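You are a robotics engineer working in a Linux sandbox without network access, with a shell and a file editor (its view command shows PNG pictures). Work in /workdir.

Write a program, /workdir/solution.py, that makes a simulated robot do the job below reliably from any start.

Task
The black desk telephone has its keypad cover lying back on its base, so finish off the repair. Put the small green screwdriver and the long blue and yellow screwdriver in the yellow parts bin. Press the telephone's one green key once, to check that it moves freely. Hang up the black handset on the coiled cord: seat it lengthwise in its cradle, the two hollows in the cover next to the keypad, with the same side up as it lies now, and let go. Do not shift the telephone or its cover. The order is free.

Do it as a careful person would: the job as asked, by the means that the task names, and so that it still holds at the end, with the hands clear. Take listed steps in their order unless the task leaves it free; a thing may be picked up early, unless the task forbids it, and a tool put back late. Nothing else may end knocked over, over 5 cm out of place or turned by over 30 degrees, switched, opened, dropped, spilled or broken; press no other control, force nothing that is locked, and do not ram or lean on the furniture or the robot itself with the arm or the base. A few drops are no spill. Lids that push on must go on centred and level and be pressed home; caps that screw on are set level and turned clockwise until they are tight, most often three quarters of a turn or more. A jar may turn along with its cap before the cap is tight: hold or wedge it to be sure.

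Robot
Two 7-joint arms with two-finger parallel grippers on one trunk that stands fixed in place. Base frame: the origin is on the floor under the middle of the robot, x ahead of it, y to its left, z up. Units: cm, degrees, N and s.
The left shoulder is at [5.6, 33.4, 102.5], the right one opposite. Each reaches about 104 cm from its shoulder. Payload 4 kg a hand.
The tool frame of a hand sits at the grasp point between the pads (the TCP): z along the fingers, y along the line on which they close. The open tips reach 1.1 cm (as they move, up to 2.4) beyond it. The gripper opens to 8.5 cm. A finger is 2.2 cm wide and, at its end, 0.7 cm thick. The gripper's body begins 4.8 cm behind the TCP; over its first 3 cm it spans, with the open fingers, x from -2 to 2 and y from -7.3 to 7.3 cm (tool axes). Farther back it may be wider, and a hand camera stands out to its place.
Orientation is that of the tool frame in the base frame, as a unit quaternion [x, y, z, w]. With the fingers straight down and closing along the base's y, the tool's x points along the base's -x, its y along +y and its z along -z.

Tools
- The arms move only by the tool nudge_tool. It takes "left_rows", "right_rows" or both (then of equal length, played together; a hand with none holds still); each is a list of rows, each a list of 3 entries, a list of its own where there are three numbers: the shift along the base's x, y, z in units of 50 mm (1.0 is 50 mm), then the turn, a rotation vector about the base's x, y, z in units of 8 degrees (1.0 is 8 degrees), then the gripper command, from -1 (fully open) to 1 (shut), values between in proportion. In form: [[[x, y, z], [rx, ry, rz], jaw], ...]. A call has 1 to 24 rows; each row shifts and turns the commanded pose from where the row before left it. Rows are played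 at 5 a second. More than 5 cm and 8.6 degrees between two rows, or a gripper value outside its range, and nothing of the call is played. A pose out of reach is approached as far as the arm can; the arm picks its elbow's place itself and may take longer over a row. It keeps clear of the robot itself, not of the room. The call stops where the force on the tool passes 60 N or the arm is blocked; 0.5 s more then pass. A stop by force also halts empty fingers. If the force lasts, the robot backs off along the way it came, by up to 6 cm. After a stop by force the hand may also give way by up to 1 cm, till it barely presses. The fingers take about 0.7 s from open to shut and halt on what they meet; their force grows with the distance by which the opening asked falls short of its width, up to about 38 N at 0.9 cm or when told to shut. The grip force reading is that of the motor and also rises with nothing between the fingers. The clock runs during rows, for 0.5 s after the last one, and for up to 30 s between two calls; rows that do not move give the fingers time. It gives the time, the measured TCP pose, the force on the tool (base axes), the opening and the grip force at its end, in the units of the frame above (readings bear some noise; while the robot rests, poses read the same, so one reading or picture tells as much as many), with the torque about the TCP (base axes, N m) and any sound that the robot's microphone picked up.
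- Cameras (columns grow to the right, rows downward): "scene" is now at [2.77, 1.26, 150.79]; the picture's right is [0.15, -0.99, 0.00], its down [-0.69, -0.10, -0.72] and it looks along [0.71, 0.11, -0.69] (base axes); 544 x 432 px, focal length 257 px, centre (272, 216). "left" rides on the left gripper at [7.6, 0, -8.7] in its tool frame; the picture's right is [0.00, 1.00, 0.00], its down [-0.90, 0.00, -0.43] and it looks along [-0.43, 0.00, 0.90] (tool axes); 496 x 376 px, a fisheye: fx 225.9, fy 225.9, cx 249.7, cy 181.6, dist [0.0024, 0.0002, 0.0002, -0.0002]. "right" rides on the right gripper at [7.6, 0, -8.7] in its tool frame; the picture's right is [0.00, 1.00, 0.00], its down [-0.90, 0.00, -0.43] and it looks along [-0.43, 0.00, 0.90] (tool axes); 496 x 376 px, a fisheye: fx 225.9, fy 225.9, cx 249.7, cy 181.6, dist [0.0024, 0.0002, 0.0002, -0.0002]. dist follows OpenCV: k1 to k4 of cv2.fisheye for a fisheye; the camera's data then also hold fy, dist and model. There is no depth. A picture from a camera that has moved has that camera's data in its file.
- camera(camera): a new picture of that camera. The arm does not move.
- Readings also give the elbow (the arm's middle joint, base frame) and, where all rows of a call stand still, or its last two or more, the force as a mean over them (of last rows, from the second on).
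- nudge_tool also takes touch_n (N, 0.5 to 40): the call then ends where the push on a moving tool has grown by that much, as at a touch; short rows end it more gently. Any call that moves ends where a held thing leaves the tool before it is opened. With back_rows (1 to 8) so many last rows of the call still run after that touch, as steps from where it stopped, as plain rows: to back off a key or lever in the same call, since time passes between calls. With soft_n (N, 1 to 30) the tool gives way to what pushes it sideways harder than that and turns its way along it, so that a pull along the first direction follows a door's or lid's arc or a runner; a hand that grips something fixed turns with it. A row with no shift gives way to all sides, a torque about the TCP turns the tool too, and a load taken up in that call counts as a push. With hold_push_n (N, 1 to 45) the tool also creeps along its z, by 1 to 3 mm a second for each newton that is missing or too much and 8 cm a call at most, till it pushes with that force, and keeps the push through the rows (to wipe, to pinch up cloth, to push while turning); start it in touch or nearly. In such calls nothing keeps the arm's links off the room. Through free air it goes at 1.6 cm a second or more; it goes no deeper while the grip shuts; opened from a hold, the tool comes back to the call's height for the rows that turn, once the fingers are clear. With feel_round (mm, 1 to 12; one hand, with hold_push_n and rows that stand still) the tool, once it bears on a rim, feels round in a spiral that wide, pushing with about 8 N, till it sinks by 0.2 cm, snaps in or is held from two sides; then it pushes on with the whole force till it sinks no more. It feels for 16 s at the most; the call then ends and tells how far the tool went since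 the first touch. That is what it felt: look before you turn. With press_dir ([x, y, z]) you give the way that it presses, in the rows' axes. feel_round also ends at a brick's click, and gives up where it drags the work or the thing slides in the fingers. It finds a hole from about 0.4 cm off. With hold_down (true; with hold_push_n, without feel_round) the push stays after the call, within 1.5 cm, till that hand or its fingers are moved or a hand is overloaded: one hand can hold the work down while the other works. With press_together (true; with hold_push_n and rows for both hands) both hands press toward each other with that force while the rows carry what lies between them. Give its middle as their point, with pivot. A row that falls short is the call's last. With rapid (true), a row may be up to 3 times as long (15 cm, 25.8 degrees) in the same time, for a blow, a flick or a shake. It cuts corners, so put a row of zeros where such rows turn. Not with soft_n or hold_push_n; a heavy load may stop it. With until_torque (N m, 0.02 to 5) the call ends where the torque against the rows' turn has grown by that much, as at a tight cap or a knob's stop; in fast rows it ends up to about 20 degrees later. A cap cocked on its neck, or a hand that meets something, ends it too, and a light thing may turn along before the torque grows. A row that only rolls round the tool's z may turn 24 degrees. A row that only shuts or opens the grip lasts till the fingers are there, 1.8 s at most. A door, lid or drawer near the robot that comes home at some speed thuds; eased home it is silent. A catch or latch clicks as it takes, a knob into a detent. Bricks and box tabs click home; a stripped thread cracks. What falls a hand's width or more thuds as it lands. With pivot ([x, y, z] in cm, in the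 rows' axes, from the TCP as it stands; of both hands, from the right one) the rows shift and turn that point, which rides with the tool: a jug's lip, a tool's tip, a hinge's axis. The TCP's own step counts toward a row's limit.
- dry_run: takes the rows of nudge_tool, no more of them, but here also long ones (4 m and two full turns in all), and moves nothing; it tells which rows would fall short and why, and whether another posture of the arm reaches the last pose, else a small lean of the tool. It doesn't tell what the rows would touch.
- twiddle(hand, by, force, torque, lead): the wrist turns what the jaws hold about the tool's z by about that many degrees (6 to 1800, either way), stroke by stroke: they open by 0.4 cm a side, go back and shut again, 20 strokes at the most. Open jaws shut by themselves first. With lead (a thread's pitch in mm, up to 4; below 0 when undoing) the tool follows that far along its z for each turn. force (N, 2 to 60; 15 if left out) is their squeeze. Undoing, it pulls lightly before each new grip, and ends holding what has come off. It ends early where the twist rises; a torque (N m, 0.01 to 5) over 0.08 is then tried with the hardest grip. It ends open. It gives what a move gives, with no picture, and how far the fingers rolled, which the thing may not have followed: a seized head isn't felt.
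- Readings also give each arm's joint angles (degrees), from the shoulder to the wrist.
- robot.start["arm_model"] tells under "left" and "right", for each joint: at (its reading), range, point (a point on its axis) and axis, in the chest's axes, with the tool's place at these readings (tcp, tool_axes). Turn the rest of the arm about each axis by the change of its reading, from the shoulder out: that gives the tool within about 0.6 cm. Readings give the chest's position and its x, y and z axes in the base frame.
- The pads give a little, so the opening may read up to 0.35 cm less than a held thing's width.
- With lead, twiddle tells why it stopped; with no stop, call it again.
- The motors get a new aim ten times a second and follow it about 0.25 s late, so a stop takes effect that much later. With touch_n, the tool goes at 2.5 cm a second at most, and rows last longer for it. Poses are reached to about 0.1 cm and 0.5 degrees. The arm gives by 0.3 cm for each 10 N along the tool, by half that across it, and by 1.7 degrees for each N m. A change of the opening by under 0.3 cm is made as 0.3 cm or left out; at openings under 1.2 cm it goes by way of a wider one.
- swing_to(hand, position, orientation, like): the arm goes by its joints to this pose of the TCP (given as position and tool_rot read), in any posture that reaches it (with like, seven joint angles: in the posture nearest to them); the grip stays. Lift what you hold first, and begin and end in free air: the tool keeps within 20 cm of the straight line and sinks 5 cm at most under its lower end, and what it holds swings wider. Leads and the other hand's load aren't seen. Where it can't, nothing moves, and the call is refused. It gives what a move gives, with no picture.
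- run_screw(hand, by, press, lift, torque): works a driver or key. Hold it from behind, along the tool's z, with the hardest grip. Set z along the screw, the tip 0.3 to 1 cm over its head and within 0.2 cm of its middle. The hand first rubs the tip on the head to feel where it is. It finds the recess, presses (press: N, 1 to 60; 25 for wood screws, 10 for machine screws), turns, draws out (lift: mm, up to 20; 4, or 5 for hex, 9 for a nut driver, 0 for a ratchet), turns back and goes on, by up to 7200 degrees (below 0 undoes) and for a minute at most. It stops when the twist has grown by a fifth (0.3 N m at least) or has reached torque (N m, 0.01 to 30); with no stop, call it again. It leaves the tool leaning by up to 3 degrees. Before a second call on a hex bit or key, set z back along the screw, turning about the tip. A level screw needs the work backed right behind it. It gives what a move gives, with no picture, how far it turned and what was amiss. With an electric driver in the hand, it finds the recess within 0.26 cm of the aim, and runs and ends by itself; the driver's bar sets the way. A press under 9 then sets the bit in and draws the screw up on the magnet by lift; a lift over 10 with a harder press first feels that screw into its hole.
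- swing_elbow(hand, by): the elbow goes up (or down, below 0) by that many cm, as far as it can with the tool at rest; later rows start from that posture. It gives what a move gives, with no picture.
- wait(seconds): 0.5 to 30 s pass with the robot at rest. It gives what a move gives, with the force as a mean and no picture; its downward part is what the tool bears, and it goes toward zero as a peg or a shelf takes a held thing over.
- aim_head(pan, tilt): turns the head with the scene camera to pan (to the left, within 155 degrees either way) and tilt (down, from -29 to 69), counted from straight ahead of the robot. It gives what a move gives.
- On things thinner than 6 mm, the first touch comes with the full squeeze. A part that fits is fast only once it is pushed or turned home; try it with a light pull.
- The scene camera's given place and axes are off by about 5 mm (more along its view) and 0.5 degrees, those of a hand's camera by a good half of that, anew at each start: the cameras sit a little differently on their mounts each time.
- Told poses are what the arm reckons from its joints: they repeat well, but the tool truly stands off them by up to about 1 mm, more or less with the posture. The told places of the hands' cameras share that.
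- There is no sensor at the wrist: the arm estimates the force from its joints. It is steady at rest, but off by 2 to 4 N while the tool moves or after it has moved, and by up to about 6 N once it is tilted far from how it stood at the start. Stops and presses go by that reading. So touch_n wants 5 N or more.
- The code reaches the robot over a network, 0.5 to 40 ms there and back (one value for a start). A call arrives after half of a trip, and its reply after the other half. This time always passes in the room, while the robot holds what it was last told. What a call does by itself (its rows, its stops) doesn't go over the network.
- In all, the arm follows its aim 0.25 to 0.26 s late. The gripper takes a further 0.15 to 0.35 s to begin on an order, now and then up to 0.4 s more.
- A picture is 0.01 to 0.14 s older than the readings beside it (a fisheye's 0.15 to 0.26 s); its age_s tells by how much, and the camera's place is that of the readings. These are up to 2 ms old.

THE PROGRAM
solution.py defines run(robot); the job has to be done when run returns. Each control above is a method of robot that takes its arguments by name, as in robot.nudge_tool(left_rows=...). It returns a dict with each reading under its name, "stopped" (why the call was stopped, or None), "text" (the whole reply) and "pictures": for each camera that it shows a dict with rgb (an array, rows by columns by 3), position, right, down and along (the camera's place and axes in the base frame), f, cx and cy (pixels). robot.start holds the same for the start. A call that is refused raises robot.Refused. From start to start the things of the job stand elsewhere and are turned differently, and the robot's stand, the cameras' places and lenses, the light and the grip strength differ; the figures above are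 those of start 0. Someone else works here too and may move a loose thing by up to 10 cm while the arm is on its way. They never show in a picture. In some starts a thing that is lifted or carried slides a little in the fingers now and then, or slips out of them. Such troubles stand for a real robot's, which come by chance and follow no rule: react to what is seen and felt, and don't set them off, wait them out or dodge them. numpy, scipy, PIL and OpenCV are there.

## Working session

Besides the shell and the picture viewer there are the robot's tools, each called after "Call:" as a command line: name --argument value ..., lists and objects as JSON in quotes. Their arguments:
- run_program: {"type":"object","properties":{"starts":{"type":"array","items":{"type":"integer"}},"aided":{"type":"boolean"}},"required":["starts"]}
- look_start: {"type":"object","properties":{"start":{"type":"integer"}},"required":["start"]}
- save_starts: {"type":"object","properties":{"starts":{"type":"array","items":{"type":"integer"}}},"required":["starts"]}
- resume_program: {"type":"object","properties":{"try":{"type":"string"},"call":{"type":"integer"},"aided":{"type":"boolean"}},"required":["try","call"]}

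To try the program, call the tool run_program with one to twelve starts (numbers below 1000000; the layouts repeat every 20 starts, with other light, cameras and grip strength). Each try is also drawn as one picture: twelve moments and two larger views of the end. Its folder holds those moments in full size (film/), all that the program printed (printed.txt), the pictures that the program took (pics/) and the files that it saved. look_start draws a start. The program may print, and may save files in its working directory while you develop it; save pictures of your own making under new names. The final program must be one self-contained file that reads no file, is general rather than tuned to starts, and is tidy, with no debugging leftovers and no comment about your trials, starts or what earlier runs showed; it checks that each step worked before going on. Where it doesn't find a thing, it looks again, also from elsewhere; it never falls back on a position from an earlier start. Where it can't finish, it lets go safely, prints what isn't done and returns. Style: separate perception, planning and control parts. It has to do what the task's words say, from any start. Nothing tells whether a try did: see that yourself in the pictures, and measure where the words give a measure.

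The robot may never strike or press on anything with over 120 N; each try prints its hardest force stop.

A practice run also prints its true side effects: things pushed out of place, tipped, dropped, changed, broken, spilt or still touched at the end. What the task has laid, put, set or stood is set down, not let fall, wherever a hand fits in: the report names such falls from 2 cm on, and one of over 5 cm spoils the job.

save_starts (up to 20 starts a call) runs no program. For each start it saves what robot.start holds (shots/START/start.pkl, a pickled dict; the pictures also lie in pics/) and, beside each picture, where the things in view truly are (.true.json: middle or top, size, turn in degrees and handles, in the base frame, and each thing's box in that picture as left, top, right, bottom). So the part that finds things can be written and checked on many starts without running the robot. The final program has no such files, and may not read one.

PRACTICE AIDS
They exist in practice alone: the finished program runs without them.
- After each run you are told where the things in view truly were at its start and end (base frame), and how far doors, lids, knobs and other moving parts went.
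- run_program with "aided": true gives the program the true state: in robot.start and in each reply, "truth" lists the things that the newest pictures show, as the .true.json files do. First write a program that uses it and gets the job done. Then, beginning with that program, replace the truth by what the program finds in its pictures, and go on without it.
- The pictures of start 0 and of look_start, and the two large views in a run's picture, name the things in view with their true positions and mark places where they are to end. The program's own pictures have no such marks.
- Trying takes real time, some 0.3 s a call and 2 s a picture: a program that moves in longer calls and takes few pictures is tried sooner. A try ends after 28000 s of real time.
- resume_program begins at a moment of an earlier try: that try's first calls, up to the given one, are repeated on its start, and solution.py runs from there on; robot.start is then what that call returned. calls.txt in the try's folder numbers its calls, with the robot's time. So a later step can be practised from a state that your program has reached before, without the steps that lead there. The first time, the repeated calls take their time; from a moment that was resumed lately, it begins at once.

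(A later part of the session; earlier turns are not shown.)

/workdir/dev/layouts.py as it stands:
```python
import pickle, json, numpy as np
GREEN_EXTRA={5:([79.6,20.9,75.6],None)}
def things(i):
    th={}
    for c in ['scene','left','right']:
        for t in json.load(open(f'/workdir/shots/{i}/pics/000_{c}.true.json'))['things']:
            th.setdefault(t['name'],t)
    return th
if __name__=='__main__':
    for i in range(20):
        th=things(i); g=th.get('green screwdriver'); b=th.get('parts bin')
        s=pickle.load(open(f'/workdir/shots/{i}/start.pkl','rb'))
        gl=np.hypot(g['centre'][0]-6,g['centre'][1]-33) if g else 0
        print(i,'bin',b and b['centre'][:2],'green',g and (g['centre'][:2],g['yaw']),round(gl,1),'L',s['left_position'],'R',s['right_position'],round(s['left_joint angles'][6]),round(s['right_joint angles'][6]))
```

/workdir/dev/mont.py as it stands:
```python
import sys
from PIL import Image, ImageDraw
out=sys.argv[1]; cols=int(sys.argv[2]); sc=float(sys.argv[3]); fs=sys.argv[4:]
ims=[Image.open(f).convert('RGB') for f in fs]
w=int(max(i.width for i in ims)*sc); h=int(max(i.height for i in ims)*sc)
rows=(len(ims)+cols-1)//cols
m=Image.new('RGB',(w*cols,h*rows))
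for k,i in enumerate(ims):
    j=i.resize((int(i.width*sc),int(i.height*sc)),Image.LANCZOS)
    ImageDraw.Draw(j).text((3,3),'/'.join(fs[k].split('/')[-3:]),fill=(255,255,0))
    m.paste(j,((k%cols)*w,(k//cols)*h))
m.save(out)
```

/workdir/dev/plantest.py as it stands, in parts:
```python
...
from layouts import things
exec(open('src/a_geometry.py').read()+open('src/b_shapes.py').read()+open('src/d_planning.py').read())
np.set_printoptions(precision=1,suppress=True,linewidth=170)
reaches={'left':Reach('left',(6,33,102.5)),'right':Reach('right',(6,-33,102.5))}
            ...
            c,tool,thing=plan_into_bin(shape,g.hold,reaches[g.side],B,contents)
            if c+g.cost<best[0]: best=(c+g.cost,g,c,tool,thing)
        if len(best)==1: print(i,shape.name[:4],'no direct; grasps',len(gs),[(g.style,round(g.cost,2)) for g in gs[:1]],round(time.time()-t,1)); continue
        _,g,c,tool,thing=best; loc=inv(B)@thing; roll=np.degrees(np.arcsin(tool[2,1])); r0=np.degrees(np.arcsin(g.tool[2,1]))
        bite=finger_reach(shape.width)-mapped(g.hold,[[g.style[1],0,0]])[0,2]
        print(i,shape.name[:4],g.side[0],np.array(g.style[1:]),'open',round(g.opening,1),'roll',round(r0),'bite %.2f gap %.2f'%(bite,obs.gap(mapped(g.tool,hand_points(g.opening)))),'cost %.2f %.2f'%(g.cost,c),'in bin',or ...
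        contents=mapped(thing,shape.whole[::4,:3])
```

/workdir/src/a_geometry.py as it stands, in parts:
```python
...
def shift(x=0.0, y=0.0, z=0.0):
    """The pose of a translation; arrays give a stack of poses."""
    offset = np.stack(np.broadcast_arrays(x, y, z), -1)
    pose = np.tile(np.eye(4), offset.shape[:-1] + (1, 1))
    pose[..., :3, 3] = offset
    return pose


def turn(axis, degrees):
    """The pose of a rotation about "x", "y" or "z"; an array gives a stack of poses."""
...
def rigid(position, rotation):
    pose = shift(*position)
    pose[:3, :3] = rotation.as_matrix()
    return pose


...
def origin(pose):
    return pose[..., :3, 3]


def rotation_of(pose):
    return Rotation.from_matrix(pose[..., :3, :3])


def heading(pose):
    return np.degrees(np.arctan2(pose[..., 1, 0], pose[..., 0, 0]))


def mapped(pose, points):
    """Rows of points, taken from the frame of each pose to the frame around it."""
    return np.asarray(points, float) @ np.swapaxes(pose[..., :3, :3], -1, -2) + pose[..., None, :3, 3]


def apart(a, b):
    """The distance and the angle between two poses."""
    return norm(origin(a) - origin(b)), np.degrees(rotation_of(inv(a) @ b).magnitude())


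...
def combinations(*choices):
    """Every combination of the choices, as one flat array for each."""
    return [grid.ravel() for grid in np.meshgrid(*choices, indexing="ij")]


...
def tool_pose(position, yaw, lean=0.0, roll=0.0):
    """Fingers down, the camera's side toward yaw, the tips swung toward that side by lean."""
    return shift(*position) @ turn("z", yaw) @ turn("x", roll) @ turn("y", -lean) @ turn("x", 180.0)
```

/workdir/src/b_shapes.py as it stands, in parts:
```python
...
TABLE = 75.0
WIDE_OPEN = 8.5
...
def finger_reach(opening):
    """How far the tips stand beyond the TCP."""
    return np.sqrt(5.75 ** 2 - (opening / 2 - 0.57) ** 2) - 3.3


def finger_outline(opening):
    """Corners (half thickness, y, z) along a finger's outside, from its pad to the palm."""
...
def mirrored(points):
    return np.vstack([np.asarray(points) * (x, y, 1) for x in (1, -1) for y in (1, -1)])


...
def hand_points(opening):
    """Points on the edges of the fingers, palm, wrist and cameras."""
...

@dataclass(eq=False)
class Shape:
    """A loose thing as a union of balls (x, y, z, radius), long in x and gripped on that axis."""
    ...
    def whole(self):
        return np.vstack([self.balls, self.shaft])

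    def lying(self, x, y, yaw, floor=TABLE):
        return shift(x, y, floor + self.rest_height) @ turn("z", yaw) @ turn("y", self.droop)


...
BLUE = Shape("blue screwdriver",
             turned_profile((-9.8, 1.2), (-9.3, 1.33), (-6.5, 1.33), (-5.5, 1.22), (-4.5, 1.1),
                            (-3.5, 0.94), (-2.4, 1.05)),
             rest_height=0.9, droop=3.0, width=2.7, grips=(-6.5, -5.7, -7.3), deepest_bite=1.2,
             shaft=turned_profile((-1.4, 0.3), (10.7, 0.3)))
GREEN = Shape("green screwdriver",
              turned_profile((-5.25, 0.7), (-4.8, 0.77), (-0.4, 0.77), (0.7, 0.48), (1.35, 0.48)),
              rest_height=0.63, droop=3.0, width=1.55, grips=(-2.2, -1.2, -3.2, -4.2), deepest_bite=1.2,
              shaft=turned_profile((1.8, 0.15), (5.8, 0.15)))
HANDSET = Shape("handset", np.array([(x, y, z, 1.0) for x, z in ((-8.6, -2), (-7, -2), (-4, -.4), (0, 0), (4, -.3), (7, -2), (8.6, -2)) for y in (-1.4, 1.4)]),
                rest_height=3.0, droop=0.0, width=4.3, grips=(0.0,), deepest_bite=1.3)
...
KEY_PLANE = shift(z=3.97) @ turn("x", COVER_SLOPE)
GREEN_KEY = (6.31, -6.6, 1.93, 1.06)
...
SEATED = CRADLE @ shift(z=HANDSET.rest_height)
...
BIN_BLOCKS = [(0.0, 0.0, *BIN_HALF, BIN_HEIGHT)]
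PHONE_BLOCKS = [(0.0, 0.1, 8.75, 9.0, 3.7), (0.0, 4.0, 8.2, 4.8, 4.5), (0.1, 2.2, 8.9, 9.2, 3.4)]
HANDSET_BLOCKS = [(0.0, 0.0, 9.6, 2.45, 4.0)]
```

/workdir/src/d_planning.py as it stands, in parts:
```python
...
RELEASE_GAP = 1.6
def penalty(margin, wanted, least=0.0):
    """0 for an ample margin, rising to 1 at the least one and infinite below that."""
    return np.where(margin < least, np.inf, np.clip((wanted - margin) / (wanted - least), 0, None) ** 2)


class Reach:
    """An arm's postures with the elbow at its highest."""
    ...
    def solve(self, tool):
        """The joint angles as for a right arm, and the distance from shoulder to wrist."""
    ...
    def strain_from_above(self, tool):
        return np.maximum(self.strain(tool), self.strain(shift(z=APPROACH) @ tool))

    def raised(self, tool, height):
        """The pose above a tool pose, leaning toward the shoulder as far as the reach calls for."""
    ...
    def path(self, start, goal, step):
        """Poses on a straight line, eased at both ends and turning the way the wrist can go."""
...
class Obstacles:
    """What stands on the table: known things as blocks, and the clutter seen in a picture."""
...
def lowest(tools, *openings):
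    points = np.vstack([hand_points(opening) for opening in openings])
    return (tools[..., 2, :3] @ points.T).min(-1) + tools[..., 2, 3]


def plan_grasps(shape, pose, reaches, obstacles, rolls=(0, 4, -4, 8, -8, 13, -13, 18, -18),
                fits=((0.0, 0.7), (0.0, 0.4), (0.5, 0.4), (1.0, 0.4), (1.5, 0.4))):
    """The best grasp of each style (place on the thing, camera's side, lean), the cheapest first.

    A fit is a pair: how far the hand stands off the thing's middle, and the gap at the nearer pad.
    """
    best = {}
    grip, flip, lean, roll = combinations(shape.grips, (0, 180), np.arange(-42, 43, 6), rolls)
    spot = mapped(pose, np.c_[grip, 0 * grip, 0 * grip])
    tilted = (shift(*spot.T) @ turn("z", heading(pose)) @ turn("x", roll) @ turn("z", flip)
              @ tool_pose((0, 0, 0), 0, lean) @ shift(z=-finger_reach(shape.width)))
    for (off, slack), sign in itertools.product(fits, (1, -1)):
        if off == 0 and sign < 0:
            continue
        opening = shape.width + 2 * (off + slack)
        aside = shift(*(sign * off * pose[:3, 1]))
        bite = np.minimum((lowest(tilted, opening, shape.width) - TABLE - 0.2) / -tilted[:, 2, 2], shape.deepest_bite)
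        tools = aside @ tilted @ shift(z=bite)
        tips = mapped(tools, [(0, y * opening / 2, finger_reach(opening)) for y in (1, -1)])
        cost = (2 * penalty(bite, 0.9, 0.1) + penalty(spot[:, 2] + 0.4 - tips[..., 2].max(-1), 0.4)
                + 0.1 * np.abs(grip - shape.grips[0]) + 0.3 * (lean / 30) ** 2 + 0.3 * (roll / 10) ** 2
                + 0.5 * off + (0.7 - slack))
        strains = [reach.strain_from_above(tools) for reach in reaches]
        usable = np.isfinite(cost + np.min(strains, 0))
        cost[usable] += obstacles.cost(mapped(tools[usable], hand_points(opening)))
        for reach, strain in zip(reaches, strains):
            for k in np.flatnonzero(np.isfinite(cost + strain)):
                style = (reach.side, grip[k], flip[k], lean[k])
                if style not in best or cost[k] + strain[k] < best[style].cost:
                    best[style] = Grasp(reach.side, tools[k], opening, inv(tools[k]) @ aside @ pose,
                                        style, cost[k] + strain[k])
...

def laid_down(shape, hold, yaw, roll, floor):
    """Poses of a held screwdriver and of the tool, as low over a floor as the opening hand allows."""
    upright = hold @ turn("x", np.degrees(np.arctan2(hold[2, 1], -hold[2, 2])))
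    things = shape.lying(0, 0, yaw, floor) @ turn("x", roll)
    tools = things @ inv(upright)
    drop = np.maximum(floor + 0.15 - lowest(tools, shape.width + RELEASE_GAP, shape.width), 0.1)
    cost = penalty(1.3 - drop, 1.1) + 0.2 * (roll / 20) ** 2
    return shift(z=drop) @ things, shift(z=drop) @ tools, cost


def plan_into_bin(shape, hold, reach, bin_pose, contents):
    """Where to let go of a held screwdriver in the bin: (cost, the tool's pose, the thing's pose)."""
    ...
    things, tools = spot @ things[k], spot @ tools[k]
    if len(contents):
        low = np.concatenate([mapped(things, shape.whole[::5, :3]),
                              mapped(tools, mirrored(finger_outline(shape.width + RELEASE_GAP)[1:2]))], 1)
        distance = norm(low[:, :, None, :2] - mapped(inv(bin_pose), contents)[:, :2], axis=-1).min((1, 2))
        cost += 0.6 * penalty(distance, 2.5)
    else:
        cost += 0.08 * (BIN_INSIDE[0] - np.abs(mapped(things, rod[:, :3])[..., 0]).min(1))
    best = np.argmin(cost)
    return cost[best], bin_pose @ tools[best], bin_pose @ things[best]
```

```bash
cd /workdir && python - <<'EOF'
s=open('src/d_planning.py').read()
old=s[s.index("        bite = np.minimum((lowest(tilted"):s.index("        strains = [reach.strain_from_above(tools)")]
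new='''        sink = (lowest(tilted, opening, shape.width) - TABLE - 0.2) / -tilted[:, 2, 2]
        tools = aside @ tilted @ shift(z=np.minimum(sink, shape.deepest_bite))
        bite, first_bite = (spot[:, 2] - higher_pad(tools, width) for width in (shape.width, opening))
        cost = (3 * penalty(bite, 0.7, 0.15) + penalty(first_bite, 0.2, -0.35)
                + 0.1 * np.abs(grip - shape.grips[0]) + 0.4 * (lean / 30) ** 2 + 0.1 * (roll / 10) ** 2
                + 0.5 * off + (0.7 - slack))
'''
s=s.replace(old,new)
s=s.replace('''def plan_grasps(''','''def higher_pad(tools, opening):
    """How far down the higher of the two pads comes."""
    corners = mapped(tools, mirrored(finger_outline(opening)[:1]))[..., 2]
    return np.minimum(corners[..., :2], corners[..., 2:]).max(-1)


def plan_grasps(''')
s=s.replace("(1.5, 0.4)))","(1.5, 0.4), (2.0, 0.4)))")
s=s.replace("    best = np.argmin(cost)\n    return cost[best], bin_pose @ tools[best], bin_pose @ things[best]","    best = np.argmin(cost)\n    globals()['DBG']=(spare_x[k[best]],spare_y[k[best]])\n    return cost[best], bin_pose @ tools[best], bin_pose @ things[best]")
open('src/d_planning.py','w').write(s)
s=open('dev/plantest.py').read()
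s=s.replace("best=(c+g.cost,g,c,tool,thing)","best=(c+g.cost,g,c,tool,thing); dbg=np.array(DBG)")
s=s.replace("bite=finger_reach(shape.width)-mapped(g.hold,[[g.style[1],0,0]])[0,2]","bite=mapped(pose,[[g.style[1],0,0]])[0,2]-higher_pad(g.tool,shape.width)")
s=s.replace(",round(t1,1),round(time.time()-t,1))",",'spare %.2f %.2f'%tuple(dbg),'d %.1f %.1f'%(reaches[g.side].solve(shift(z=8)@g.tool)[1],reaches[g.side].solve(shift(z=8)@tool)[1]))")
open('dev/plantest.py','w').write(s)
EOF
python dev/plantest.py
```

```text
left [ 35.   49.   -0.   72.9  26.2  62.7 -76. ] [59.9  9.9 85. ] 0.008297680474809693
right [ 34.2  48.3   0.   74.5 -16.3  37.2   5. ] [59.9 10.1 85. ] 0.005813174711110221
0 gree l [-2.2  0.   6. ] open 4.3 roll 0 bite 0.55 gap 0.92 cost 1.11 0.81 in bin [ 2.4 -2.6  1. ] 52 roll 5 spare 0.75 1.20 d 71.2 60.8
0 blue no direct; grasps 18 [(('right', np.float64(-6.5), np.int64(180), np.int64(30)), np.float64(1.62))] 0.6
1 gree no direct; grasps 0 [] 0.4
1 blue r [ -5.7 180.   42. ] open 5.5 roll -8 bite 0.52 gap 0.28 cost 3.87 2.02 in bin [0.7 0.4 1.3] -60 roll 10 spare 0.44 1.05 d 58.4 71.6
2 gree l [ -3.2 180.   18. ] open 3.0 roll 0 bite 0.60 gap 1.15 cost 0.35 0.31 in bin [-0.8 -5.5  1. ] -32 roll -5 spare 1.00 1.20 d 61.2 55.0
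2 blue r [-5.7  0.   0. ] open 4.1 roll 8 bite 0.52 gap 0.70 cost 0.82 1.74 in bin [0.3 0.3 1.4] 64 roll -15 spare 0.49 0.86 d 71.1 70.4
3 gree r [-2.2  0.  18. ] open 3.0 roll 0 bite 0.55 gap 1.97 cost 0.38 0.59 in bin [-1.9  0.4  1.2] 128 roll 10 spare 0.98 1.20 d 68.4 67.0
3 blue r [ -6.5 180.   30. ] open 3.5 roll -8 bite 0.56 gap 0.53 cost 1.52 1.67 in bin [-0.8  0.2  1.3] -120 roll 0 spare 0.47 1.20 d 66.1 70.0
4 gree l [-4.2  0.  12. ] open 3.0 roll 0 bite 0.65 gap 0.58 cost 0.73 0.90 in bin [ 2.8 -4.9  1. ] -56 roll 5 spare 0.73 1.20 d 64.7 66.8
4 blue no direct; grasps 24 [(('right', np.float64(-7.3), np.int64(0), np.int64(-30)), np.float64(1.4))] 0.8
5 gree l [-1.2  0.   6. ] open 6.3 roll 0 bite 0.49 gap 0.75 cost 2.72 0.80 in bin [ 2.5 -3.9  1.2] 52 roll 10 spare 0.78 1.20 d 72.0 54.0
5 blue r [ -6.5 180.   36. ] open 4.5 roll -8 bite 0.56 gap 0.43 cost 2.24 1.76 in bin [-0.9 -0.3  1.3] -120 roll -5 spare 0.39 1.20 d 60.6 70.6
6 gree l [-2.2  0.   6. ] open 3.0 roll 0 bite 0.55 gap 2.54 cost 0.25 0.81 in bin [2.4 0.1 1. ] 52 roll 5 spare 0.75 1.20 d 67.5 53.3
6 blue r [-6.5  0.  -6. ] open 4.1 roll 4 bite 0.80 gap 0.62 cost 0.40 2.22 in bin [-0.2  0.4  1.8] 64 roll -20 spare 0.44 0.80 d 70.4 71.9
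7 gree l [ -3.2 180.   18. ] open 3.0 roll 0 bite 0.60 gap 2.80 cost 0.35 0.31 in bin [0.8 1.6 1. ] -148 roll 5 spare 1.00 1.20 d 70.1 59.1
7 blue no direct; grasps 24 [(('right', np.float64(-7.3), np.int64(0), np.int64(-30)), np.float64(1.4))] 0.9
8 gree l [ -2.2 180.    6. ] open 3.0 roll 0 bite 0.55 gap 6.99 cost 0.25 0.54 in bin [-1.  -5.2  1.4] -52 roll -15 spare 0.93 1.20 d 70.3 57.8
8 blue r [-5.7  0.   0. ] open 4.1 roll 8 bite 0.52 gap 0.70 cost 0.82 1.85 in bin [0.3 0.3 1.4] 64 roll -15 spare 0.49 0.86 d 71.1 70.4
9 gree l [-2.2  0.   6. ] open 3.0 roll 0 bite 0.55 gap 2.93 cost 0.25 0.81 in bin [ 2.4 -2.6  1. ] 52 roll 5 spare 0.75 1.20 d 70.4 56.1
9 blue r [ -6.5 180.   30. ] open 3.5 roll -8 bite 0.56 gap 0.53 cost 1.52 1.33 in bin [-0.8  0.2  1.3] -120 roll 0 spare 0.47 1.20 d 62.6 70.0
10 gree l [-1.2  0.  12. ] open 5.3 roll 0 bite 0.49 gap 0.83 cost 1.77 0.76 in bin [ 2.5 -2.6  1. ] 52 roll 5 spare 0.78 1.20 d 71.1 59.0
10 blue r [ -5.7 180.   42. ] open 5.5 roll -8 bite 0.52 gap 0.28 cost 3.40 1.52 in bin [-0.7  0.4  1.3] -120 roll -10 spare 0.47 1.07 d 64.5 71.6
11 gree l [ -3.2 180.   18. ] open 3.0 roll 0 bite 0.60 gap 3.51 cost 0.35 0.31 in bin [-0.8 -5.5  1. ] -32 roll -5 spare 1.00 1.20 d 65.8 57.5
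11 blue r [ -6.5   0.  -12. ] open 4.1 roll 8 bite 0.56 gap 0.79 cost 0.43 1.74 in bin [-0.8 -0.2  1.3] 120 roll 10 spare 0.49 1.20 d 64.4 71.5
12 gree l [ -3.2 180.   18. ] open 3.0 roll 0 bite 0.60 gap 0.87 cost 0.39 0.31 in bin [0.8 3.3 1. ] 148 roll -5 spare 1.00 1.20 d 67.1 54.8
12 blue r [-6.5  0.  -6. ] open 4.1 roll 4 bite 0.80 gap 0.62 cost 0.40 2.46 in bin [-0.2  0.4  1.8] 64 roll -20 spare 0.44 0.80 d 70.5 71.9
13 gree l [-2.2  0.   6. ] open 3.0 roll 0 bite 0.55 gap 1.54 cost 0.25 0.81 in bin [ 2.4 -2.6  1. ] 52 roll 5 spare 0.75 1.20 d 65.6 54.6
13 blue r [ -6.5 180.   36. ] open 4.5 roll -8 bite 0.56 gap 0.43 cost 2.24 1.76 in bin [-0.9 -0.1  1.3] -120 roll -5 spare 0.39 1.20 d 60.6 70.8
14 gree l [ -3.2 180.   18. ] open 3.0 roll 0 bite 0.60 gap 1.35 cost 0.35 0.31 in bin [0.8 3.3 1. ] 148 roll -5 spare 1.00 1.20 d 66.6 54.7
14 blue r [-6.5  0.  -6. ] open 4.1 roll 4 bite 0.80 gap 0.62 cost 0.40 2.42 in bin [-0.2  0.4  1.8] 64 roll -20 spare 0.44 0.80 d 70.4 71.9
15 gree l [ -4.2 180.   12. ] open 3.0 roll 0 bite 0.65 gap 1.26 cost 0.29 0.49 in bin [ 0.1 -5.2  1.2] -52 roll -10 spare 0.97 1.20 d 68.7 65.6
15 blue r [ -5.7 180.   42. ] open 5.5 roll -8 bite 0.52 gap 0.28 cost 3.56 1.74 in bin [0.7 0.4 1.3] -60 roll 10 spare 0.44 1.05 d 61.3 71.7
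16 gree l [ -3.2 180.   18. ] open 3.0 roll 0 bite 0.60 gap 1.51 cost 0.35 0.31 in bin [ 0.8 -3.3  1. ] 148 roll -5 spare 1.00 1.20 d 65.0 53.7
16 blue r [ -6.5 180.   36. ] open 4.5 roll -8 bite 0.56 gap 0.43 cost 2.24 2.07 in bin [-0.9 -0.3  1.3] -120 roll -5 spare 0.39 1.20 d 60.6 70.6
17 gree r [ -3.2 180.   18. ] open 3.0 roll 0 bite 0.60 gap 6.00 cost 0.35 0.32 in bin [ 0.6 -5.   1. ] -148 roll 0 spare 1.20 1.20 d 68.3 70.3
17 blue r [ -6.5 180.   30. ] open 3.5 roll -8 bite 0.56 gap 0.53 cost 1.53 1.41 in bin [-0.8  0.2  1.3] -120 roll 0 spare 0.47 1.20 d 59.3 70.2
18 gree l [ -3.2 180.   18. ] open 3.0 roll 0 bite 0.60 gap 3.56 cost 0.35 0.31 in bin [-0.8 -5.5  1. ] -32 roll -5 spare 1.00 1.20 d 66.0 55.0
18 blue r [-5.7  0.   0. ] open 4.1 roll 8 bite 0.52 gap 0.70 cost 0.82 1.74 in bin [0.3 0.3 1.4] 64 roll -15 spare 0.49 0.86 d 71.1 70.4
19 gree l [ -3.2 180.   18. ] open 3.0 roll 0 bite 0.60 gap 2.85 cost 0.35 0.31 in bin [ 0.8 -3.3  1. ] 148 roll -5 spare 1.00 1.20 d 67.2 53.7
19 blue r [ -5.7 180.   42. ] open 5.5 roll -8 bite 0.52 gap 0.28 cost 3.87 2.14 in bin [0.7 0.4 1.3] -60 roll 10 spare 0.44 1.05 d 58.4 71.6
```

```bash
cd /workdir && python - <<'EOF'
s=open('src/d_planning.py').read()
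a=s.index("@dataclass\nclass Grasp:"); b=s.index("def laid_down(")
new='''def entering(tool, width, opening):
    """The pose at which fingers at this opening come as far down as they will when shut on a width."""
    return tool @ shift(z=finger_reach(width) - finger_reach(opening))


def lowest(tools, opening):
    return (tools[..., 2, :3] @ hand_points(opening).T).min(-1) + tools[..., 2, 3]


def higher_pad(tools, opening):
    """How far down the higher of the two pads comes."""
    corners = mapped(tools, mirrored(finger_outline(opening)[:1]))[..., 2]
    return np.minimum(corners[..., :2], corners[..., 2:]).max(-1)


@dataclass
class Grasp:
    """A way to take a thing; hold is the thing's pose in the tool's frame once the fingers are shut."""
    side: str
    tool: np.ndarray
    opening: float
    hold: np.ndarray
    style: tuple
    cost: float


# How far the hand stands off the thing's middle, and the gap at the nearer pad.
PLAIN_FIT = [(0.0, 0.7)]
ALL_FITS = PLAIN_FIT + [(0.0, 0.4)] + [(off * sign, 0.45) for off in (0.6, 1.2, 1.8, 2.4, 3.0) for sign in (1, -1)]


def plan_grasps(shape, pose, reaches, obstacles, fits=ALL_FITS):
    """The best grasp of each style (hand, place on the thing, camera's side, lean), the cheapest first."""
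    best = {}
    grip, flip, lean, roll = combinations(shape.grips, (0, 180), np.arange(-42, 43, 6), (0, 4, -4, 8, -8, 14, -14))
    spot = mapped(pose, np.c_[grip, 0 * grip, 0 * grip])
    tilted = (shift(*spot.T) @ turn("z", heading(pose)) @ turn("x", roll) @ turn("z", flip)
              @ tool_pose((0, 0, 0), 0, lean) @ shift(z=-finger_reach(shape.width)))
    for off, slack in fits:
        opening = shape.width + 2 * (abs(off) + slack)
        if opening > WIDE_OPEN:
            continue
        aside = shift(*(off * turn("z", heading(pose))[:3, 1]))
        room = lowest(entering(tilted, shape.width, opening), opening) - TABLE - 0.2
        tools = aside @ tilted @ shift(z=np.minimum(room / -tilted[:, 2, 2], shape.deepest_bite))
        entries = entering(tools, shape.width, opening)
        cost = (3 * penalty(spot[:, 2] - higher_pad(tools, shape.width), 0.7, 0.15)
                + penalty(spot[:, 2] - higher_pad(entries, opening), 0.2, -0.3)
                + 0.1 * np.abs(grip - shape.grips[0]) + 0.4 * (lean / 30) ** 2 + 0.1 * (roll / 10) ** 2
                + 0.4 * abs(off) + (0.7 - slack))
        strains = [reach.strain_from_above(tools) for reach in reaches]
        usable = np.isfinite(cost + np.min(strains, 0))
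        cost[usable] += obstacles.cost(mapped(entries[usable], hand_points(opening)))
        for reach, strain in zip(reaches, strains):
            for k in np.flatnonzero(np.isfinite(cost + strain)):
                style = (reach.side, grip[k], flip[k], lean[k])
                if style not in best or cost[k] + strain[k] < best[style].cost:
                    best[style] = Grasp(reach.side, tools[k], opening, inv(tools[k]) @ aside @ pose,
                                        style, cost[k] + strain[k])
    return sorted(best.values(), key=lambda grasp: grasp.cost)


'''
s=s[:a]+new+s[b:]
s=s.replace("lowest(tools, shape.width + RELEASE_GAP, shape.width)","np.minimum(lowest(tools, shape.width + RELEASE_GAP), lowest(tools, shape.width))")
open('src/d_planning.py','w').write(s)
s=open('dev/plantest.py').read()
s=s.replace("mapped(g.tool,hand_points(g.opening))","mapped(entering(g.tool,shape.width,g.opening),hand_points(g.opening))")
open('dev/plantest.py','w').write(s)
EOF
cat > src/e_control.py <<'EOF'
# ======================================================================================
# Control: the moves of one arm
# ======================================================================================


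class Setback(Exception):
    """A step did not work out."""


class Arm:
    def __init__(self, robot, side, readings):
        self.robot, self.side, self.readings = robot, side, readings
        joints = readings["arm_model"][side]["point"]
        shoulder = np.array([*joints[0][:2], joints[1][2]]) @ readings["chest axes"] + readings["chest position"]
        self.reach = Reach(side, shoulder)
        self.home = tool_pose(shoulder + (20.0, -7.0 * np.sign(shoulder[1]), 15.5), 0.0)
        self.jaw = -1.0
        self.mount_error = np.eye(4)

    def read(self, name):
        return np.array(self.readings[f"{self.side}_{name}"])

    @property
    def pose(self):
        return rigid(self.read("position"), Rotation.from_quat(self.read("tool_rot")))

    @property
    def width(self):
        return float(self.read("grip_width"))

    def call(self, control, **arguments):
        """Runs a control and keeps its readings; returns why it was stopped, if it was."""
        try:
            self.readings.update(getattr(self.robot, control)(**arguments))
        except self.robot.Refused as refusal:
            raise Setback(f"the {self.side} arm refused a move: {refusal}") from refusal
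        return self.readings["stopped"]

    def rows(self, poses):
        return [[list((origin(b) - origin(a)) / 5.0), list(rotation_of(b @ inv(a)).as_rotvec(degrees=True) / 8.0),
                 self.jaw] for a, b in zip(poses, poses[1:])]

    def play(self, rows, **options):
        return self.call("nudge_tool", **{f"{self.side}_rows": rows}, **options)

    def try_glide(self, goal, step=3.5, **options):
        """Moves on a straight line; returns whether the goal was reached."""
        rows = self.rows(self.reach.path(self.pose, goal, step))
        for first in range(0, len(rows), 24):
            if self.play(rows[first:first + 24], **options):
                return False
        distance, angle = apart(self.pose, goal)
        return distance < 0.5 and angle < 2.5

    def glide(self, goal, step=3.5):
        if not self.try_glide(goal, step):
            raise Setback(f"the {self.side} arm did not get through: {self.readings['stopped'] or 'out of reach'}")

    def raise_elbow(self):
        if abs(self.read("joint angles")[2]) > 15.0:
            self.call("swing_elbow", hand=self.side, by=15.0)

    def swing(self, goal):
        """Takes the empty hand through free air to a pose, into the posture with the elbow high."""
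        stopped = self.call("swing_to", hand=self.side, position=list(origin(goal)),
                            orientation=list(rotation_of(goal).as_quat()), like=list(self.reach.joints(goal)))
        if stopped:
            raise Setback(f"the {self.side} arm was stopped: {stopped}")

    def set_opening(self, opening):
        self.jaw = float(np.clip(1.0 - 2.0 * opening / WIDE_OPEN, -1.0, 1.0))
        self.play([[[0, 0, 0], [0, 0, 0], self.jaw]] * 3)


EOF
cat > dev/phys1.py <<'EOF'
import time
def say(arm,tag):
    r=arm.readings; s=arm.side
    print(f"[{r['clock']:.1f}] {tag}:",s[0],r[s+'_position'],'F',r[s+'_wrist_force'],'w',r[s+'_grip_width'],'q',np.round(r[s+'_joint angles']).astype(int).tolist(),r['stopped'],[l for l in r['text'].split('\n') if any(k in l.lower() for k in('reach','sound','click','thud','heard'))])
TR={}
def snap(arm,cam=None,names=()):
    arm.call('wait',seconds=0.5)
    r=arm.robot.camera(camera=cam or arm.side)
    for t in r.get('truth',[]):
        TR[t['name']]=t
        if any(n in t['name'] for n in names): print('      truth',t['name'],t.get('centre',t.get('top')),t.get('yaw'),t.get('tilt'))
def tpose(shape):
    t=TR[{'handset':'telephone handset'}.get(shape.name,shape.name)]
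    return shape.lying(*t['centre'][:2],t['yaw']+(90 if shape is HANDSET else 0))
def run(robot):
    rd=dict(robot.start); arms={s:Arm(robot,s,rd) for s in('left','right')}; reaches=[a.reach for a in arms.values()]; t0=time.time()
    for a in arms.values():
        p=a.pose.copy(); p[:3,3]=origin(a.home); a.glide(p); a.swing(a.home); say(a,'home')
    L,R=arms['left'],arms['right']
    snap(R,'scene',('screw','bin','handset'))
    b=TR['parts bin']['centre']; B=shift(b[0],b[1],TABLE)@turn('z',-45); C=B@shift(17.71,-27.73); P=C@shift(5.3,1.15)
    obs=Obstacles([(B,BIN_BLOCKS),(P,PHONE_BLOCKS),(tpose(HANDSET),HANDSET_BLOCKS)])
    # key
    key=P@KEY_PLANE@shift(GREEN_KEY[0]+0.3,GREEN_KEY[1]-0.15,0.08)
    tool=key@tool_pose((0,0,0),0)@shift(z=-finger_reach(0))
    R.swing(R.reach.raised(tool,96)); say(R,'over key'); snap(R,None,('speaker','cover'))
    R.set_opening(0); say(R,'shut'); R.glide(tool@shift(z=-1.0)); say(R,'1 above'); snap(R,None,('speaker','cover'))
    for d in (-0.4,-0.2,-0.1,0,0.1,0.2,0.3,0.4,0.5):
        R.try_glide(tool@shift(z=d),step=0.1); R.call('wait',seconds=0.5); say(R,f'key {d} z={origin(tool@shift(z=d))[2]:.2f}')
        if R.read('wrist_force')[2]>9: break
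    snap(R,None,('speaker','cover'))
    R.glide(tool@shift(z=-10)); R.set_opening(8.5); snap(R,None,('speaker','cover')); R.swing(R.home)
    print('real',time.time()-t0)
    L.swing(tool_pose((origin(B)[0]-3,origin(B)[1]-12,104),0,20)); snap(L,None,('screw','bin')); L.swing(L.home)
    contents=np.empty((0,3))
    for shape in (GREEN,BLUE):
        pose=tpose(shape); best=(np.inf,)
        for g in plan_grasps(shape,pose,reaches,obs):
            if g.cost>=best[0]: break
            c,tool,thing=plan_into_bin(shape,g.hold,arms[g.side].reach,B,contents)
            if c+g.cost<best[0]: best=(c+g.cost,g,tool,thing)
        _,g,tool,thing=best; a=arms[g.side]; print(shape.name,g.style,g.opening,g.cost); nm=(shape.name,'bin')
        a.swing(a.reach.raised(g.tool,93)); say(a,'over'); snap(a,None,nm)
        a.glide(shift(z=8)@g.tool); say(a,'hover'); snap(a,None,nm)
        a.set_opening(g.opening); say(a,'narrow')
        a.try_glide(entering(g.tool,shape.width,g.opening),step=0.5,touch_n=10); say(a,f'down {origin(g.tool)}'); snap(a,None,nm)
        for o in np.arange(g.opening-1.2,shape.width+1.0,-1.2):
            a.glide(entering(g.tool,shape.width,o)); a.set_opening(o); say(a,'stage')
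        a.glide(g.tool); a.set_opening(0); say(a,'shut'); snap(a,None,nm)
        a.try_glide(shift(z=8)@g.tool,2); say(a,'lifted'); snap(a,None,nm)
        a.try_glide(a.reach.raised(g.tool,93),2); say(a,'raised'); a.raise_elbow()
        entry=shift(*(-1.2*B[:3,1]))
        a.try_glide(a.reach.raised(entry@tool,93),2.5); say(a,'carried'); a.raise_elbow(); snap(a,None,nm); snap(a,'scene',nm)
        a.try_glide(entry@shift(z=8)@tool,0.5,touch_n=10); say(a,'entry')
        a.try_glide(shift(z=7.5)@tool,0.5,touch_n=10); say(a,'entry2'); snap(a,None,nm)
        a.try_glide(tool,0.5,touch_n=10); say(a,f'in {origin(tool)} thing {origin(thing)}'); snap(a,None,nm); snap(a,'scene',nm)
        a.set_opening(shape.width+RELEASE_GAP); say(a,'open'); snap(a,None,nm)
        a.try_glide(shift(z=8)@tool,1.5); say(a,'out'); a.try_glide(a.reach.raised(tool,95)); a.set_opening(8.5); snap(a,None,nm); a.swing(a.home)
        contents=mapped(thing,shape.whole[::4,:3]); print('real',time.time()-t0)
    snap(R,'scene',('screw','bin','handset')); nm=('telephone h','cover','hook','cord')
    pose=tpose(HANDSET); g=[g for g in plan_grasps(HANDSET,pose,[R.reach],obs,[(0,1.3)]) if g.style[2]==0][0]; a=R; print(g.style,g.opening)
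    a.swing(a.reach.raised(g.tool,96)); say(a,'over'); snap(a,None,nm)
    a.glide(shift(z=8)@g.tool); snap(a,None,nm); a.set_opening(g.opening)
    a.try_glide(g.tool,step=0.5,touch_n=10); say(a,'down'); snap(a,None,nm); a.set_opening(0); say(a,'shut'); snap(a,None,nm)
    a.try_glide(shift(z=7)@g.tool,2); say(a,'lifted'); snap(a,None,nm); snap(a,'scene',nm)
    tool=P@SEATED@inv(g.hold)
    a.try_glide(shift(z=5)@tool,2); say(a,'carried'); snap(a,None,nm); snap(a,'scene',nm)
    for d in (1.5,1.0,0.7,0.5,0.3,0.1,-0.1,-0.3,-0.5,-0.7,-0.9):
        a.try_glide(shift(z=d)@tool,step=0.3); a.call('wait',seconds=0.5); say(a,f'seat {d} z={origin(tool)[2]+d:.2f} T {a.read("torque")}')
        if a.read('wrist_force')[2]>6: break
    snap(a,None,nm); a.set_opening(7); snap(a,None,nm); a.glide(shift(z=12)@tool); a.set_opening(8.5); snap(a,None,nm); a.swing(a.home); snap(a,'scene',nm)
    p=origin(C); L.swing(tool_pose((p[0]-8,p[1]+10,92),-45,40)); snap(L,None,nm); L.swing(L.home); print('real',time.time()-t0)
EOF
python dev/plantest.py | grep -E "^(0|1|4|5|10|19) "; cat src/a_geometry.py src/b_shapes.py src/d_planning.py src/e_control.py dev/phys1.py > solution.py
```

```text
0 gree l [-2.2  0.   6. ] open 4.8 roll 0 bite 0.55 gap 1.08 cost 1.06 0.81 in bin [ 2.4 -2.6  1. ] 52 roll 5 spare 0.75 1.20 d 71.3 60.8
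0 blue no direct; grasps 18 [(('right', np.float64(-6.5), np.int64(0), np.int64(-30)), np.float64(1.8))] 0.6
1 gree l [-1.2  0.   6. ] open 8.5 roll 0 bite 0.49 gap 0.34 cost 3.17 0.80 in bin [ 2.5 -3.9  1.2] 52 roll 10 spare 0.78 1.20 d 71.5 53.5
1 blue r [ -5.7 180.   36. ] open 3.5 roll -8 bite 0.46 gap 0.26 cost 3.18 3.22 in bin [-2.  -0.   1.4] -112 roll -15 spare 0.32 0.86 d 60.8 72.7
4 gree l [-4.2  0.  12. ] open 3.0 roll 0 bite 0.65 gap 0.51 cost 0.87 0.90 in bin [ 2.8 -4.9  1. ] -56 roll 5 spare 0.73 1.20 d 64.7 66.8
4 blue no direct; grasps 24 [(('right', np.float64(-7.3), np.int64(0), np.int64(-30)), np.float64(1.55))] 0.9
5 gree l [-2.2  0.   6. ] open 8.5 roll 0 bite 0.55 gap 0.92 cost 1.81 0.81 in bin [ 2.4 -2.6  1. ] 52 roll 5 spare 0.75 1.20 d 71.4 54.6
5 blue r [ -5.7 180.   36. ] open 3.5 roll -8 bite 0.46 gap 0.26 cost 3.02 1.42 in bin [-0.6  0.2  1.3] -120 roll -5 spare 0.46 1.20 d 59.6 70.4
10 gree l [-2.2  0.  12. ] open 7.2 roll 0 bite 0.55 gap 1.11 cost 1.51 0.78 in bin [-2.4 -1.3  1. ] 128 roll 0 spare 0.76 1.20 d 70.9 64.8
10 blue r [ -5.7 180.   36. ] open 3.5 roll -8 bite 0.46 gap 0.26 cost 2.92 3.32 in bin [ 2.  -0.   1.4] -68 roll 15 spare 0.29 0.86 d 66.6 72.6
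19 gree l [ -3.2 180.   18. ] open 3.0 roll 0 bite 0.60 gap 2.84 cost 0.35 0.31 in bin [ 0.8 -3.3  1. ] 148 roll -5 spare 1.00 1.20 d 67.2 53.7
19 blue r [ -5.7 180.   36. ] open 3.5 roll -8 bite 0.46 gap 0.26 cost 3.18 3.49 in bin [-2.4 -0.   1.6] -112 roll -20 spare 0.23 0.86 d 60.8 71.7
```

Call:
run_program --starts '[2]' --aided true

```text
start 2: the program crashed; ended at 57 s after 34 calls; force stops 0; side effects: none; picture: runs/008_start2/film.png
truly, at the start (base frame, cm): green screwdriver middle [69.9, 17.6, 75.6], turned 135.0 degrees; parts bin middle [56.9, 25.8, 81.2], turned -45.0 degrees; blue screwdriver middle [66.0, -14.7, 75.9], turned -141.0 degrees; telephone handset middle [37.2, 10.5, 77.0], turned 166.0 degrees; handset cradle top [49.8, -6.3, 77.7], turned -45.0 degrees; star key middle [49.2, -13.5, 78.2], slid to -0.0 (shut 0.0, open 0.2); zero key middle [50.8, -15.1, 78.2], slid to -0.0 (shut 0.0, open 0.2); coiled cord middle [42.7, 14.0, 75.5]; hash key middle [52.4, -16.7, 78.2], slid to -0.0 (shut 0.0, open 0.2); telephone cover middle [54.4, -9.3, 78.0], turned -45.0 degrees; hook switch middle [54.7, -1.4, 78.6], slid to -0.0 (shut 0.0, open 0.6); telephone base middle [56.1, -7.8, 76.7], turned -46.0 degrees; smartphone middle [66.7, -25.1, 79.5], turned -40.0 degrees; strip of black tape middle [30.6, -2.0, 75.0], turned -45.0 degrees
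truly, at the end (base frame, cm): green screwdriver middle [69.9, 17.6, 75.6], turned 135.0 degrees; parts bin middle [56.9, 25.8, 81.2], turned -45.0 degrees; blue screwdriver middle [66.0, -14.7, 75.9], turned -141.0 degrees; speaker key middle [54.2, -18.3, 78.2], slid to -0.0 (shut 0.0, open 0.2); telephone handset middle [37.2, 10.5, 77.0], turned 166.0 degrees; handset cradle top [49.8, -6.3, 77.7], turned -45.0 degrees; redial key middle [55.4, -17.2, 78.3], slid to -0.0 (shut 0.0, open 0.2); hash key middle [52.3, -16.6, 78.2], slid to -0.0 (shut 0.0, open 0.2); pause key middle [56.3, -16.2, 78.5], slid to -0.0 (shut 0.0, open 0.2); nine key middle [53.6, -15.3, 78.3], slid to -0.0 (shut 0.0, open 0.2); flash key middle [57.2, -15.3, 78.6], slid to -0.0 (shut 0.0, open 0.2); six key middle [54.9, -14.1, 78.5], slid to -0.0 (shut 0.0, open 0.2); zero key middle [50.8, -15.1, 78.2], slid to -0.0 (shut 0.0, open 0.2); eight key middle [52.1, -13.8, 78.3], slid to -0.0 (shut 0.0, open 0.2); store key middle [58.1, -14.4, 78.7], slid to -0.0 (shut 0.0, open 0.2); five key middle [53.3, -12.5, 78.5], slid to -0.0 (shut 0.0, open 0.2)
truly, parts that move: star key slides from 0 (shut) to 2 (open) mm: -0 at the start, -0 to -0 on the way, -0 at the end; zero key slides from 0 (shut) to 2 (open) mm: -0 at the start, -0 to -0 on the way, -0 at the end; hash key slides from 0 (shut) to 2 (open) mm: -0 at the start, -0 to -0 on the way, -0 at the end; hook switch slides from 0 (shut) to 6 (open) mm: -0 at the start, -0 to -0 on the way, -0 at the end; multimeter dial turns from 0 (shut) to 90 (open) degrees: -0 at the start, -0 to -0 on the way, -0 at the end; speaker key slides from 0 (shut) to 2 (open) mm: -0 at the start, -0 to 1.5 on the way, -0 at the end; redial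 key slides from 0 (shut) to 2 (open) mm: -0 at the start, -0 to -0 on the way, -0 at the end; pause key slides from 0 (shut) to 2 (open) mm: -0 at the start, -0 to -0 on the way, -0 at the end
, 93, 0, 100, -19] None []
[24.9] home: r [26.01, -25.98, 117.99] F [0.7, 0.6, -0.1] w 8.52 q [19, -14, 0, 93, 0, 100, -19] None []
      truth green screwdriver [69.9, 17.6, 75.6] 135.0 3
      truth parts bin [56.9, 25.8, 81.2] -45.0 0
      truth blue screwdriver [66.0, -14.7, 75.9] -141.0 3
      truth telephone handset [37.2, 10.5, 77.0] 166.0 0
      truth handset cradle [49.8, -6.3, 77.7] -45.0 None
[28.7] over key: r [54.2, -18.91, 95.98] F [-2.3, 0.1, -2.4] w 8.52 q [15, 27, 1, 87, -4, 61, -58] None []
      truth speaker key [54.2, -18.4, 78.2] None None
[31.9] shut: r [54.17, -18.88, 96.02] F [-2.5, 0.1, -2.8] w 0.0 q [15, 27, 1, 87, -4, 61, -58] None []
[33.6] 1 above: r [54.03, -18.86, 81.87] F [-1.1, 1.1, -1.3] w 0.0 q [15, 38, 1, 98, -5, 40, -56] None []
      truth speaker key [54.2, -18.4, 78.2] None None
[37.8] key -0.4 z=81.27: r [54.09, -18.87, 81.35] F [-0.5, 0.2, -1.0] w 0.0 q [15, 39, 1, 98, -5, 39, -56] None []
[40.2] key -0.2 z=81.07: r [54.17, -18.84, 81.05] F [-0.2, -0.9, -1.5] w 0.0 q [15, 39, 1, 98, -5, 38, -56] None []
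[42.1] key -0.1 z=80.97: r [54.11, -18.89, 80.88] F [-1.6, 0.2, -1.8] w 0.0 q [15, 39, 1, 98, -5, 38, -56] None []
[43.9] key 0 z=80.87: r [54.1, -18.89, 80.88] F [-1.6, 0.2, -1.8] w 0.0 q [15, 39, 1, 98, -5, 38, -56] None []
[45.8] key 0.1 z=80.77: r [54.12, -18.83, 80.84] F [-1.0, 0.8, -0.5] w 0.0 q [15, 39, 0, 99, -5, 37, -55] None []
[48.0] key 0.2 z=80.67: r [54.17, -18.85, 80.72] F [-0.9, 0.3, -0.1] w 0.0 q [15, 40, 1, 98, -5, 38, -56] None []
[50.0] key 0.3 z=80.57: r [54.19, -18.83, 80.68] F [-0.9, 1.4, 2.2] w 0.0 q [15, 40, 1, 98, -5, 38, -56] None []
[52.1] key 0.4 z=80.48: r [54.2, -18.83, 80.67] F [-2.4, -0.1, 7.5] w 0.0 q [15, 40, 1, 98, -5, 38, -56] None []
[54.5] key 0.5 z=80.38: r [54.2, -18.83, 80.66] F [-2.9, -0.7, 12.7] w 0.0 q [15, 40, 1, 99, -5, 37, -56] None []
Traceback (most recent call last):
  File "solution.py", line 510, in run
    R.glide(tool@shift(z=-10)); R.set_opening(8.5); snap(R,None,('speaker','cover')); R.swing(R.home)
    ~~~~~~~^^^^^^^^^^^^^^^^^^^
  File "solution.py", line 461, in glide
    raise Setback(f"the {self.side} arm did not get through: {self.readings['stopped'] or 'out of reach'}")
<run_path>.Setback: the right arm did not get through: out of reach
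```

```bash
cd /workdir && tail -12 runs/008_start2/calls.txt | cut -c1-420; ls runs/008_start2 runs/008_start2/pics; python dev/mont.py view/a.png 3 1.2 runs/008_start2/pics/0*_right.png
```

```text
23 45.8 s wait
24 47.0 s nudge_tool
25 48.0 s wait
26 48.9 s nudge_tool
27 50.0 s wait
28 51.1 s nudge_tool
29 52.1 s wait
30 53.4 s nudge_tool
31 54.5 s wait
32 55.5 s wait
33 55.5 s camera
34 56.9 s nudge_tool
runs/008_start2:
calls.txt
film
film.png
pics
printed.txt
solution.py

runs/008_start2/pics:
000_left.json
000_left.png
000_right.json
000_right.png
000_scene.json
000_scene.png
008_scene.json
008_scene.png
011_right.json
011_right.png
016_right.json
016_right.png
040_right.json
040_right.png
```

View /workdir/view/a.png

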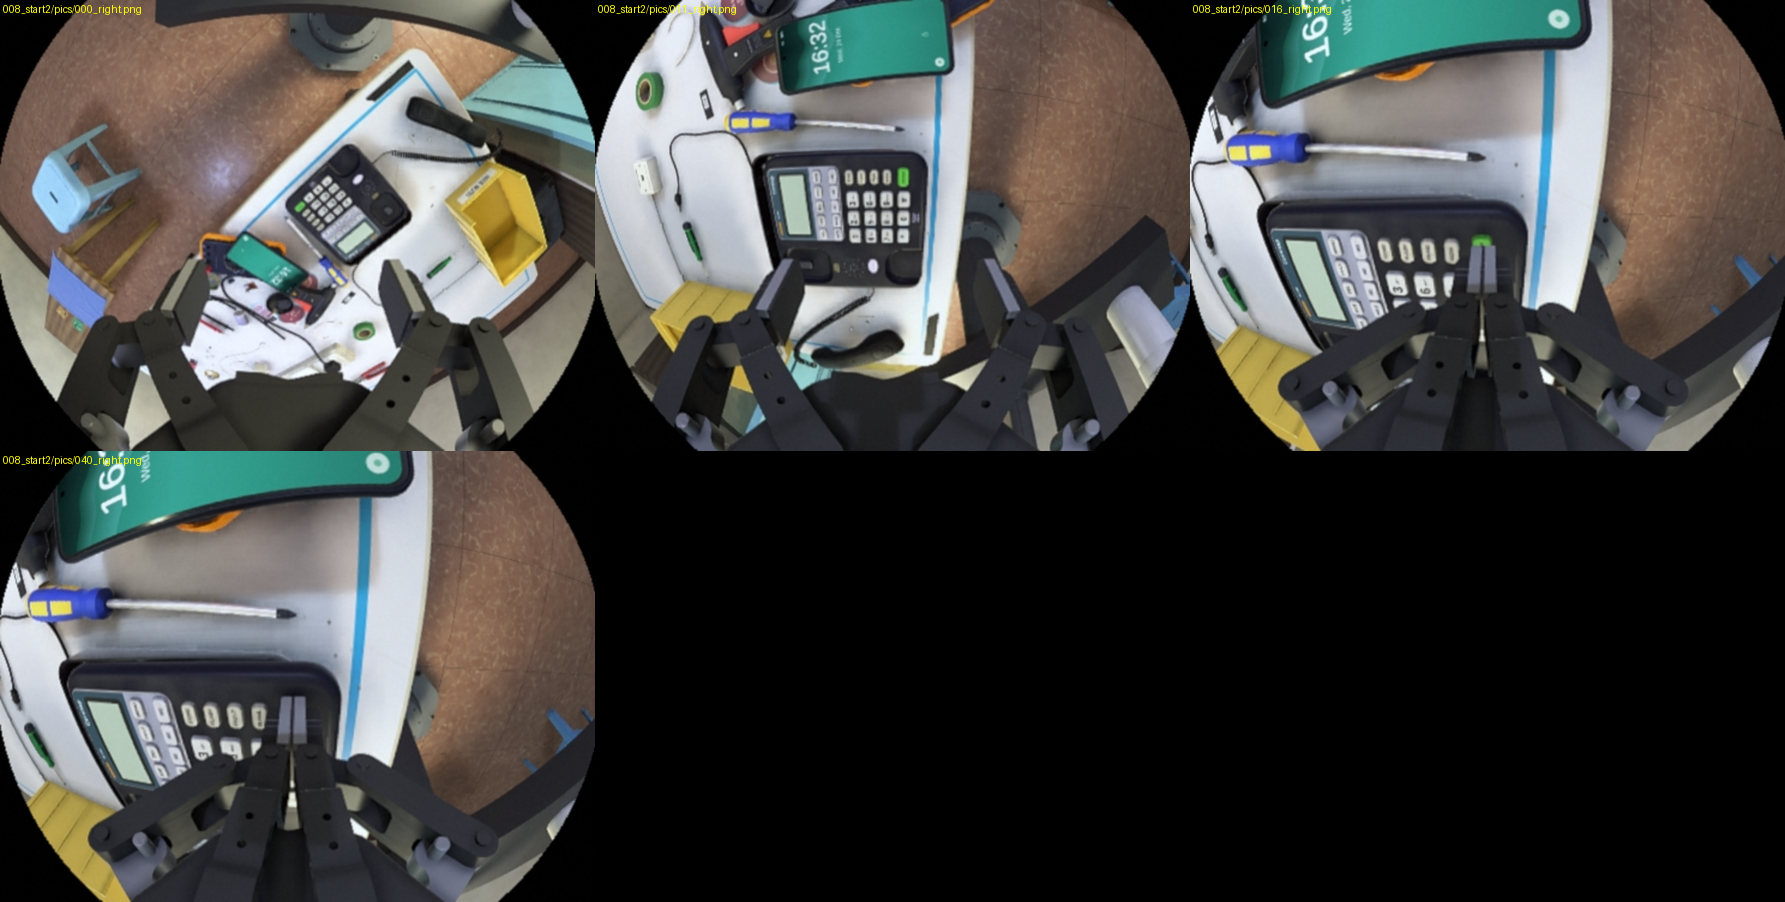

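```bash
cd /workdir && python - <<'EOF'
s=open('src/e_control.py').read()
s=s.replace('''        self.jaw = -1.0
        self.mount_error''','''        self.aim, self.jaw = self.pose, -1.0
        self.mount_error''')
a=s.index("    def try_glide("); b=s.index("    def glide(")
s=s[:a]+'''    def follow(self, poses, **options):
        """Plays the rows through these poses; returns whether they all ran."""
        rows = self.rows(poses)
        ran = not any(self.play(rows[first:first + 24], **options) for first in range(0, len(rows), 24))
        self.aim = poses[-1] if ran else self.pose
        return ran

    def try_glide(self, goal, step=3.5, **options):
        """Moves on a straight line; returns whether the goal was reached."""
        if not self.follow(self.reach.path(self.aim, goal, step), **options):
            return False
        distance, angle = apart(self.pose, goal)
        if distance > 0.5 or angle > 2.5:
            self.aim = self.pose
            return False
        return True

'''+s[b:]
s=s.replace('''like=list(self.reach.joints(goal)))
''','''like=list(self.reach.joints(goal)))
        self.aim = self.pose
''')
open('src/e_control.py','w').write(s)
s=open('dev/phys1.py').read()
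a=s.index("    key=P@KEY_PLANE"); b=s.index("    print('real',time.time()-t0)\n    L.swing")
s=s[:a]+'''    key=P@KEY_PLANE@shift(GREEN_KEY[0],GREEN_KEY[1],0.03)
    Rt=tool_pose((0,0,0),90,15,-15); c=mirrored(finger_outline(0)[1:2]); low=c[np.argmin(mapped(Rt,c)[:,2])]; print('corner',low,mapped(Rt,c-low))
    tool=key@shift(-0.15,0.1)@Rt@shift(*-low); up=key[:3,2]
    R.swing(R.reach.raised(tool,96)); say(R,'over key'); snap(R,None,('speaker','cover'))
    R.set_opening(0); say(R,'shut'); R.glide(shift(*up)@tool); say(R,f'1 above {origin(shift(*up)@tool)}'); snap(R,None,('speaker','cover'))
    for d in (-0.2,0,0.15,0.3,0.45,0.6,0.75,0.9):
        g=shift(*(-d*up))@tool; R.follow([R.aim,g,g,g]); say(R,f'key {d} z={origin(g)[2]:.2f}')
        if R.read('wrist_force')[2]>7: break
    snap(R,None,('speaker','cover'))
    R.glide(shift(*(10*up))@tool); say(R,f'off {origin(R.aim)}'); R.set_opening(8.5); snap(R,None,('speaker','cover')); R.swing(R.home)
'''+s[b:]
s=s.replace("a.try_glide(shift(z=d)@tool,step=0.3); a.call('wait',seconds=0.5);","q=shift(z=d)@tool; a.follow([a.aim,q,q,q]);")
open('dev/phys1.py','w').write(s)
EOF
cat src/a_geometry.py src/b_shapes.py src/d_planning.py src/e_control.py dev/phys1.py > solution.py
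```

```text
(no output)
```

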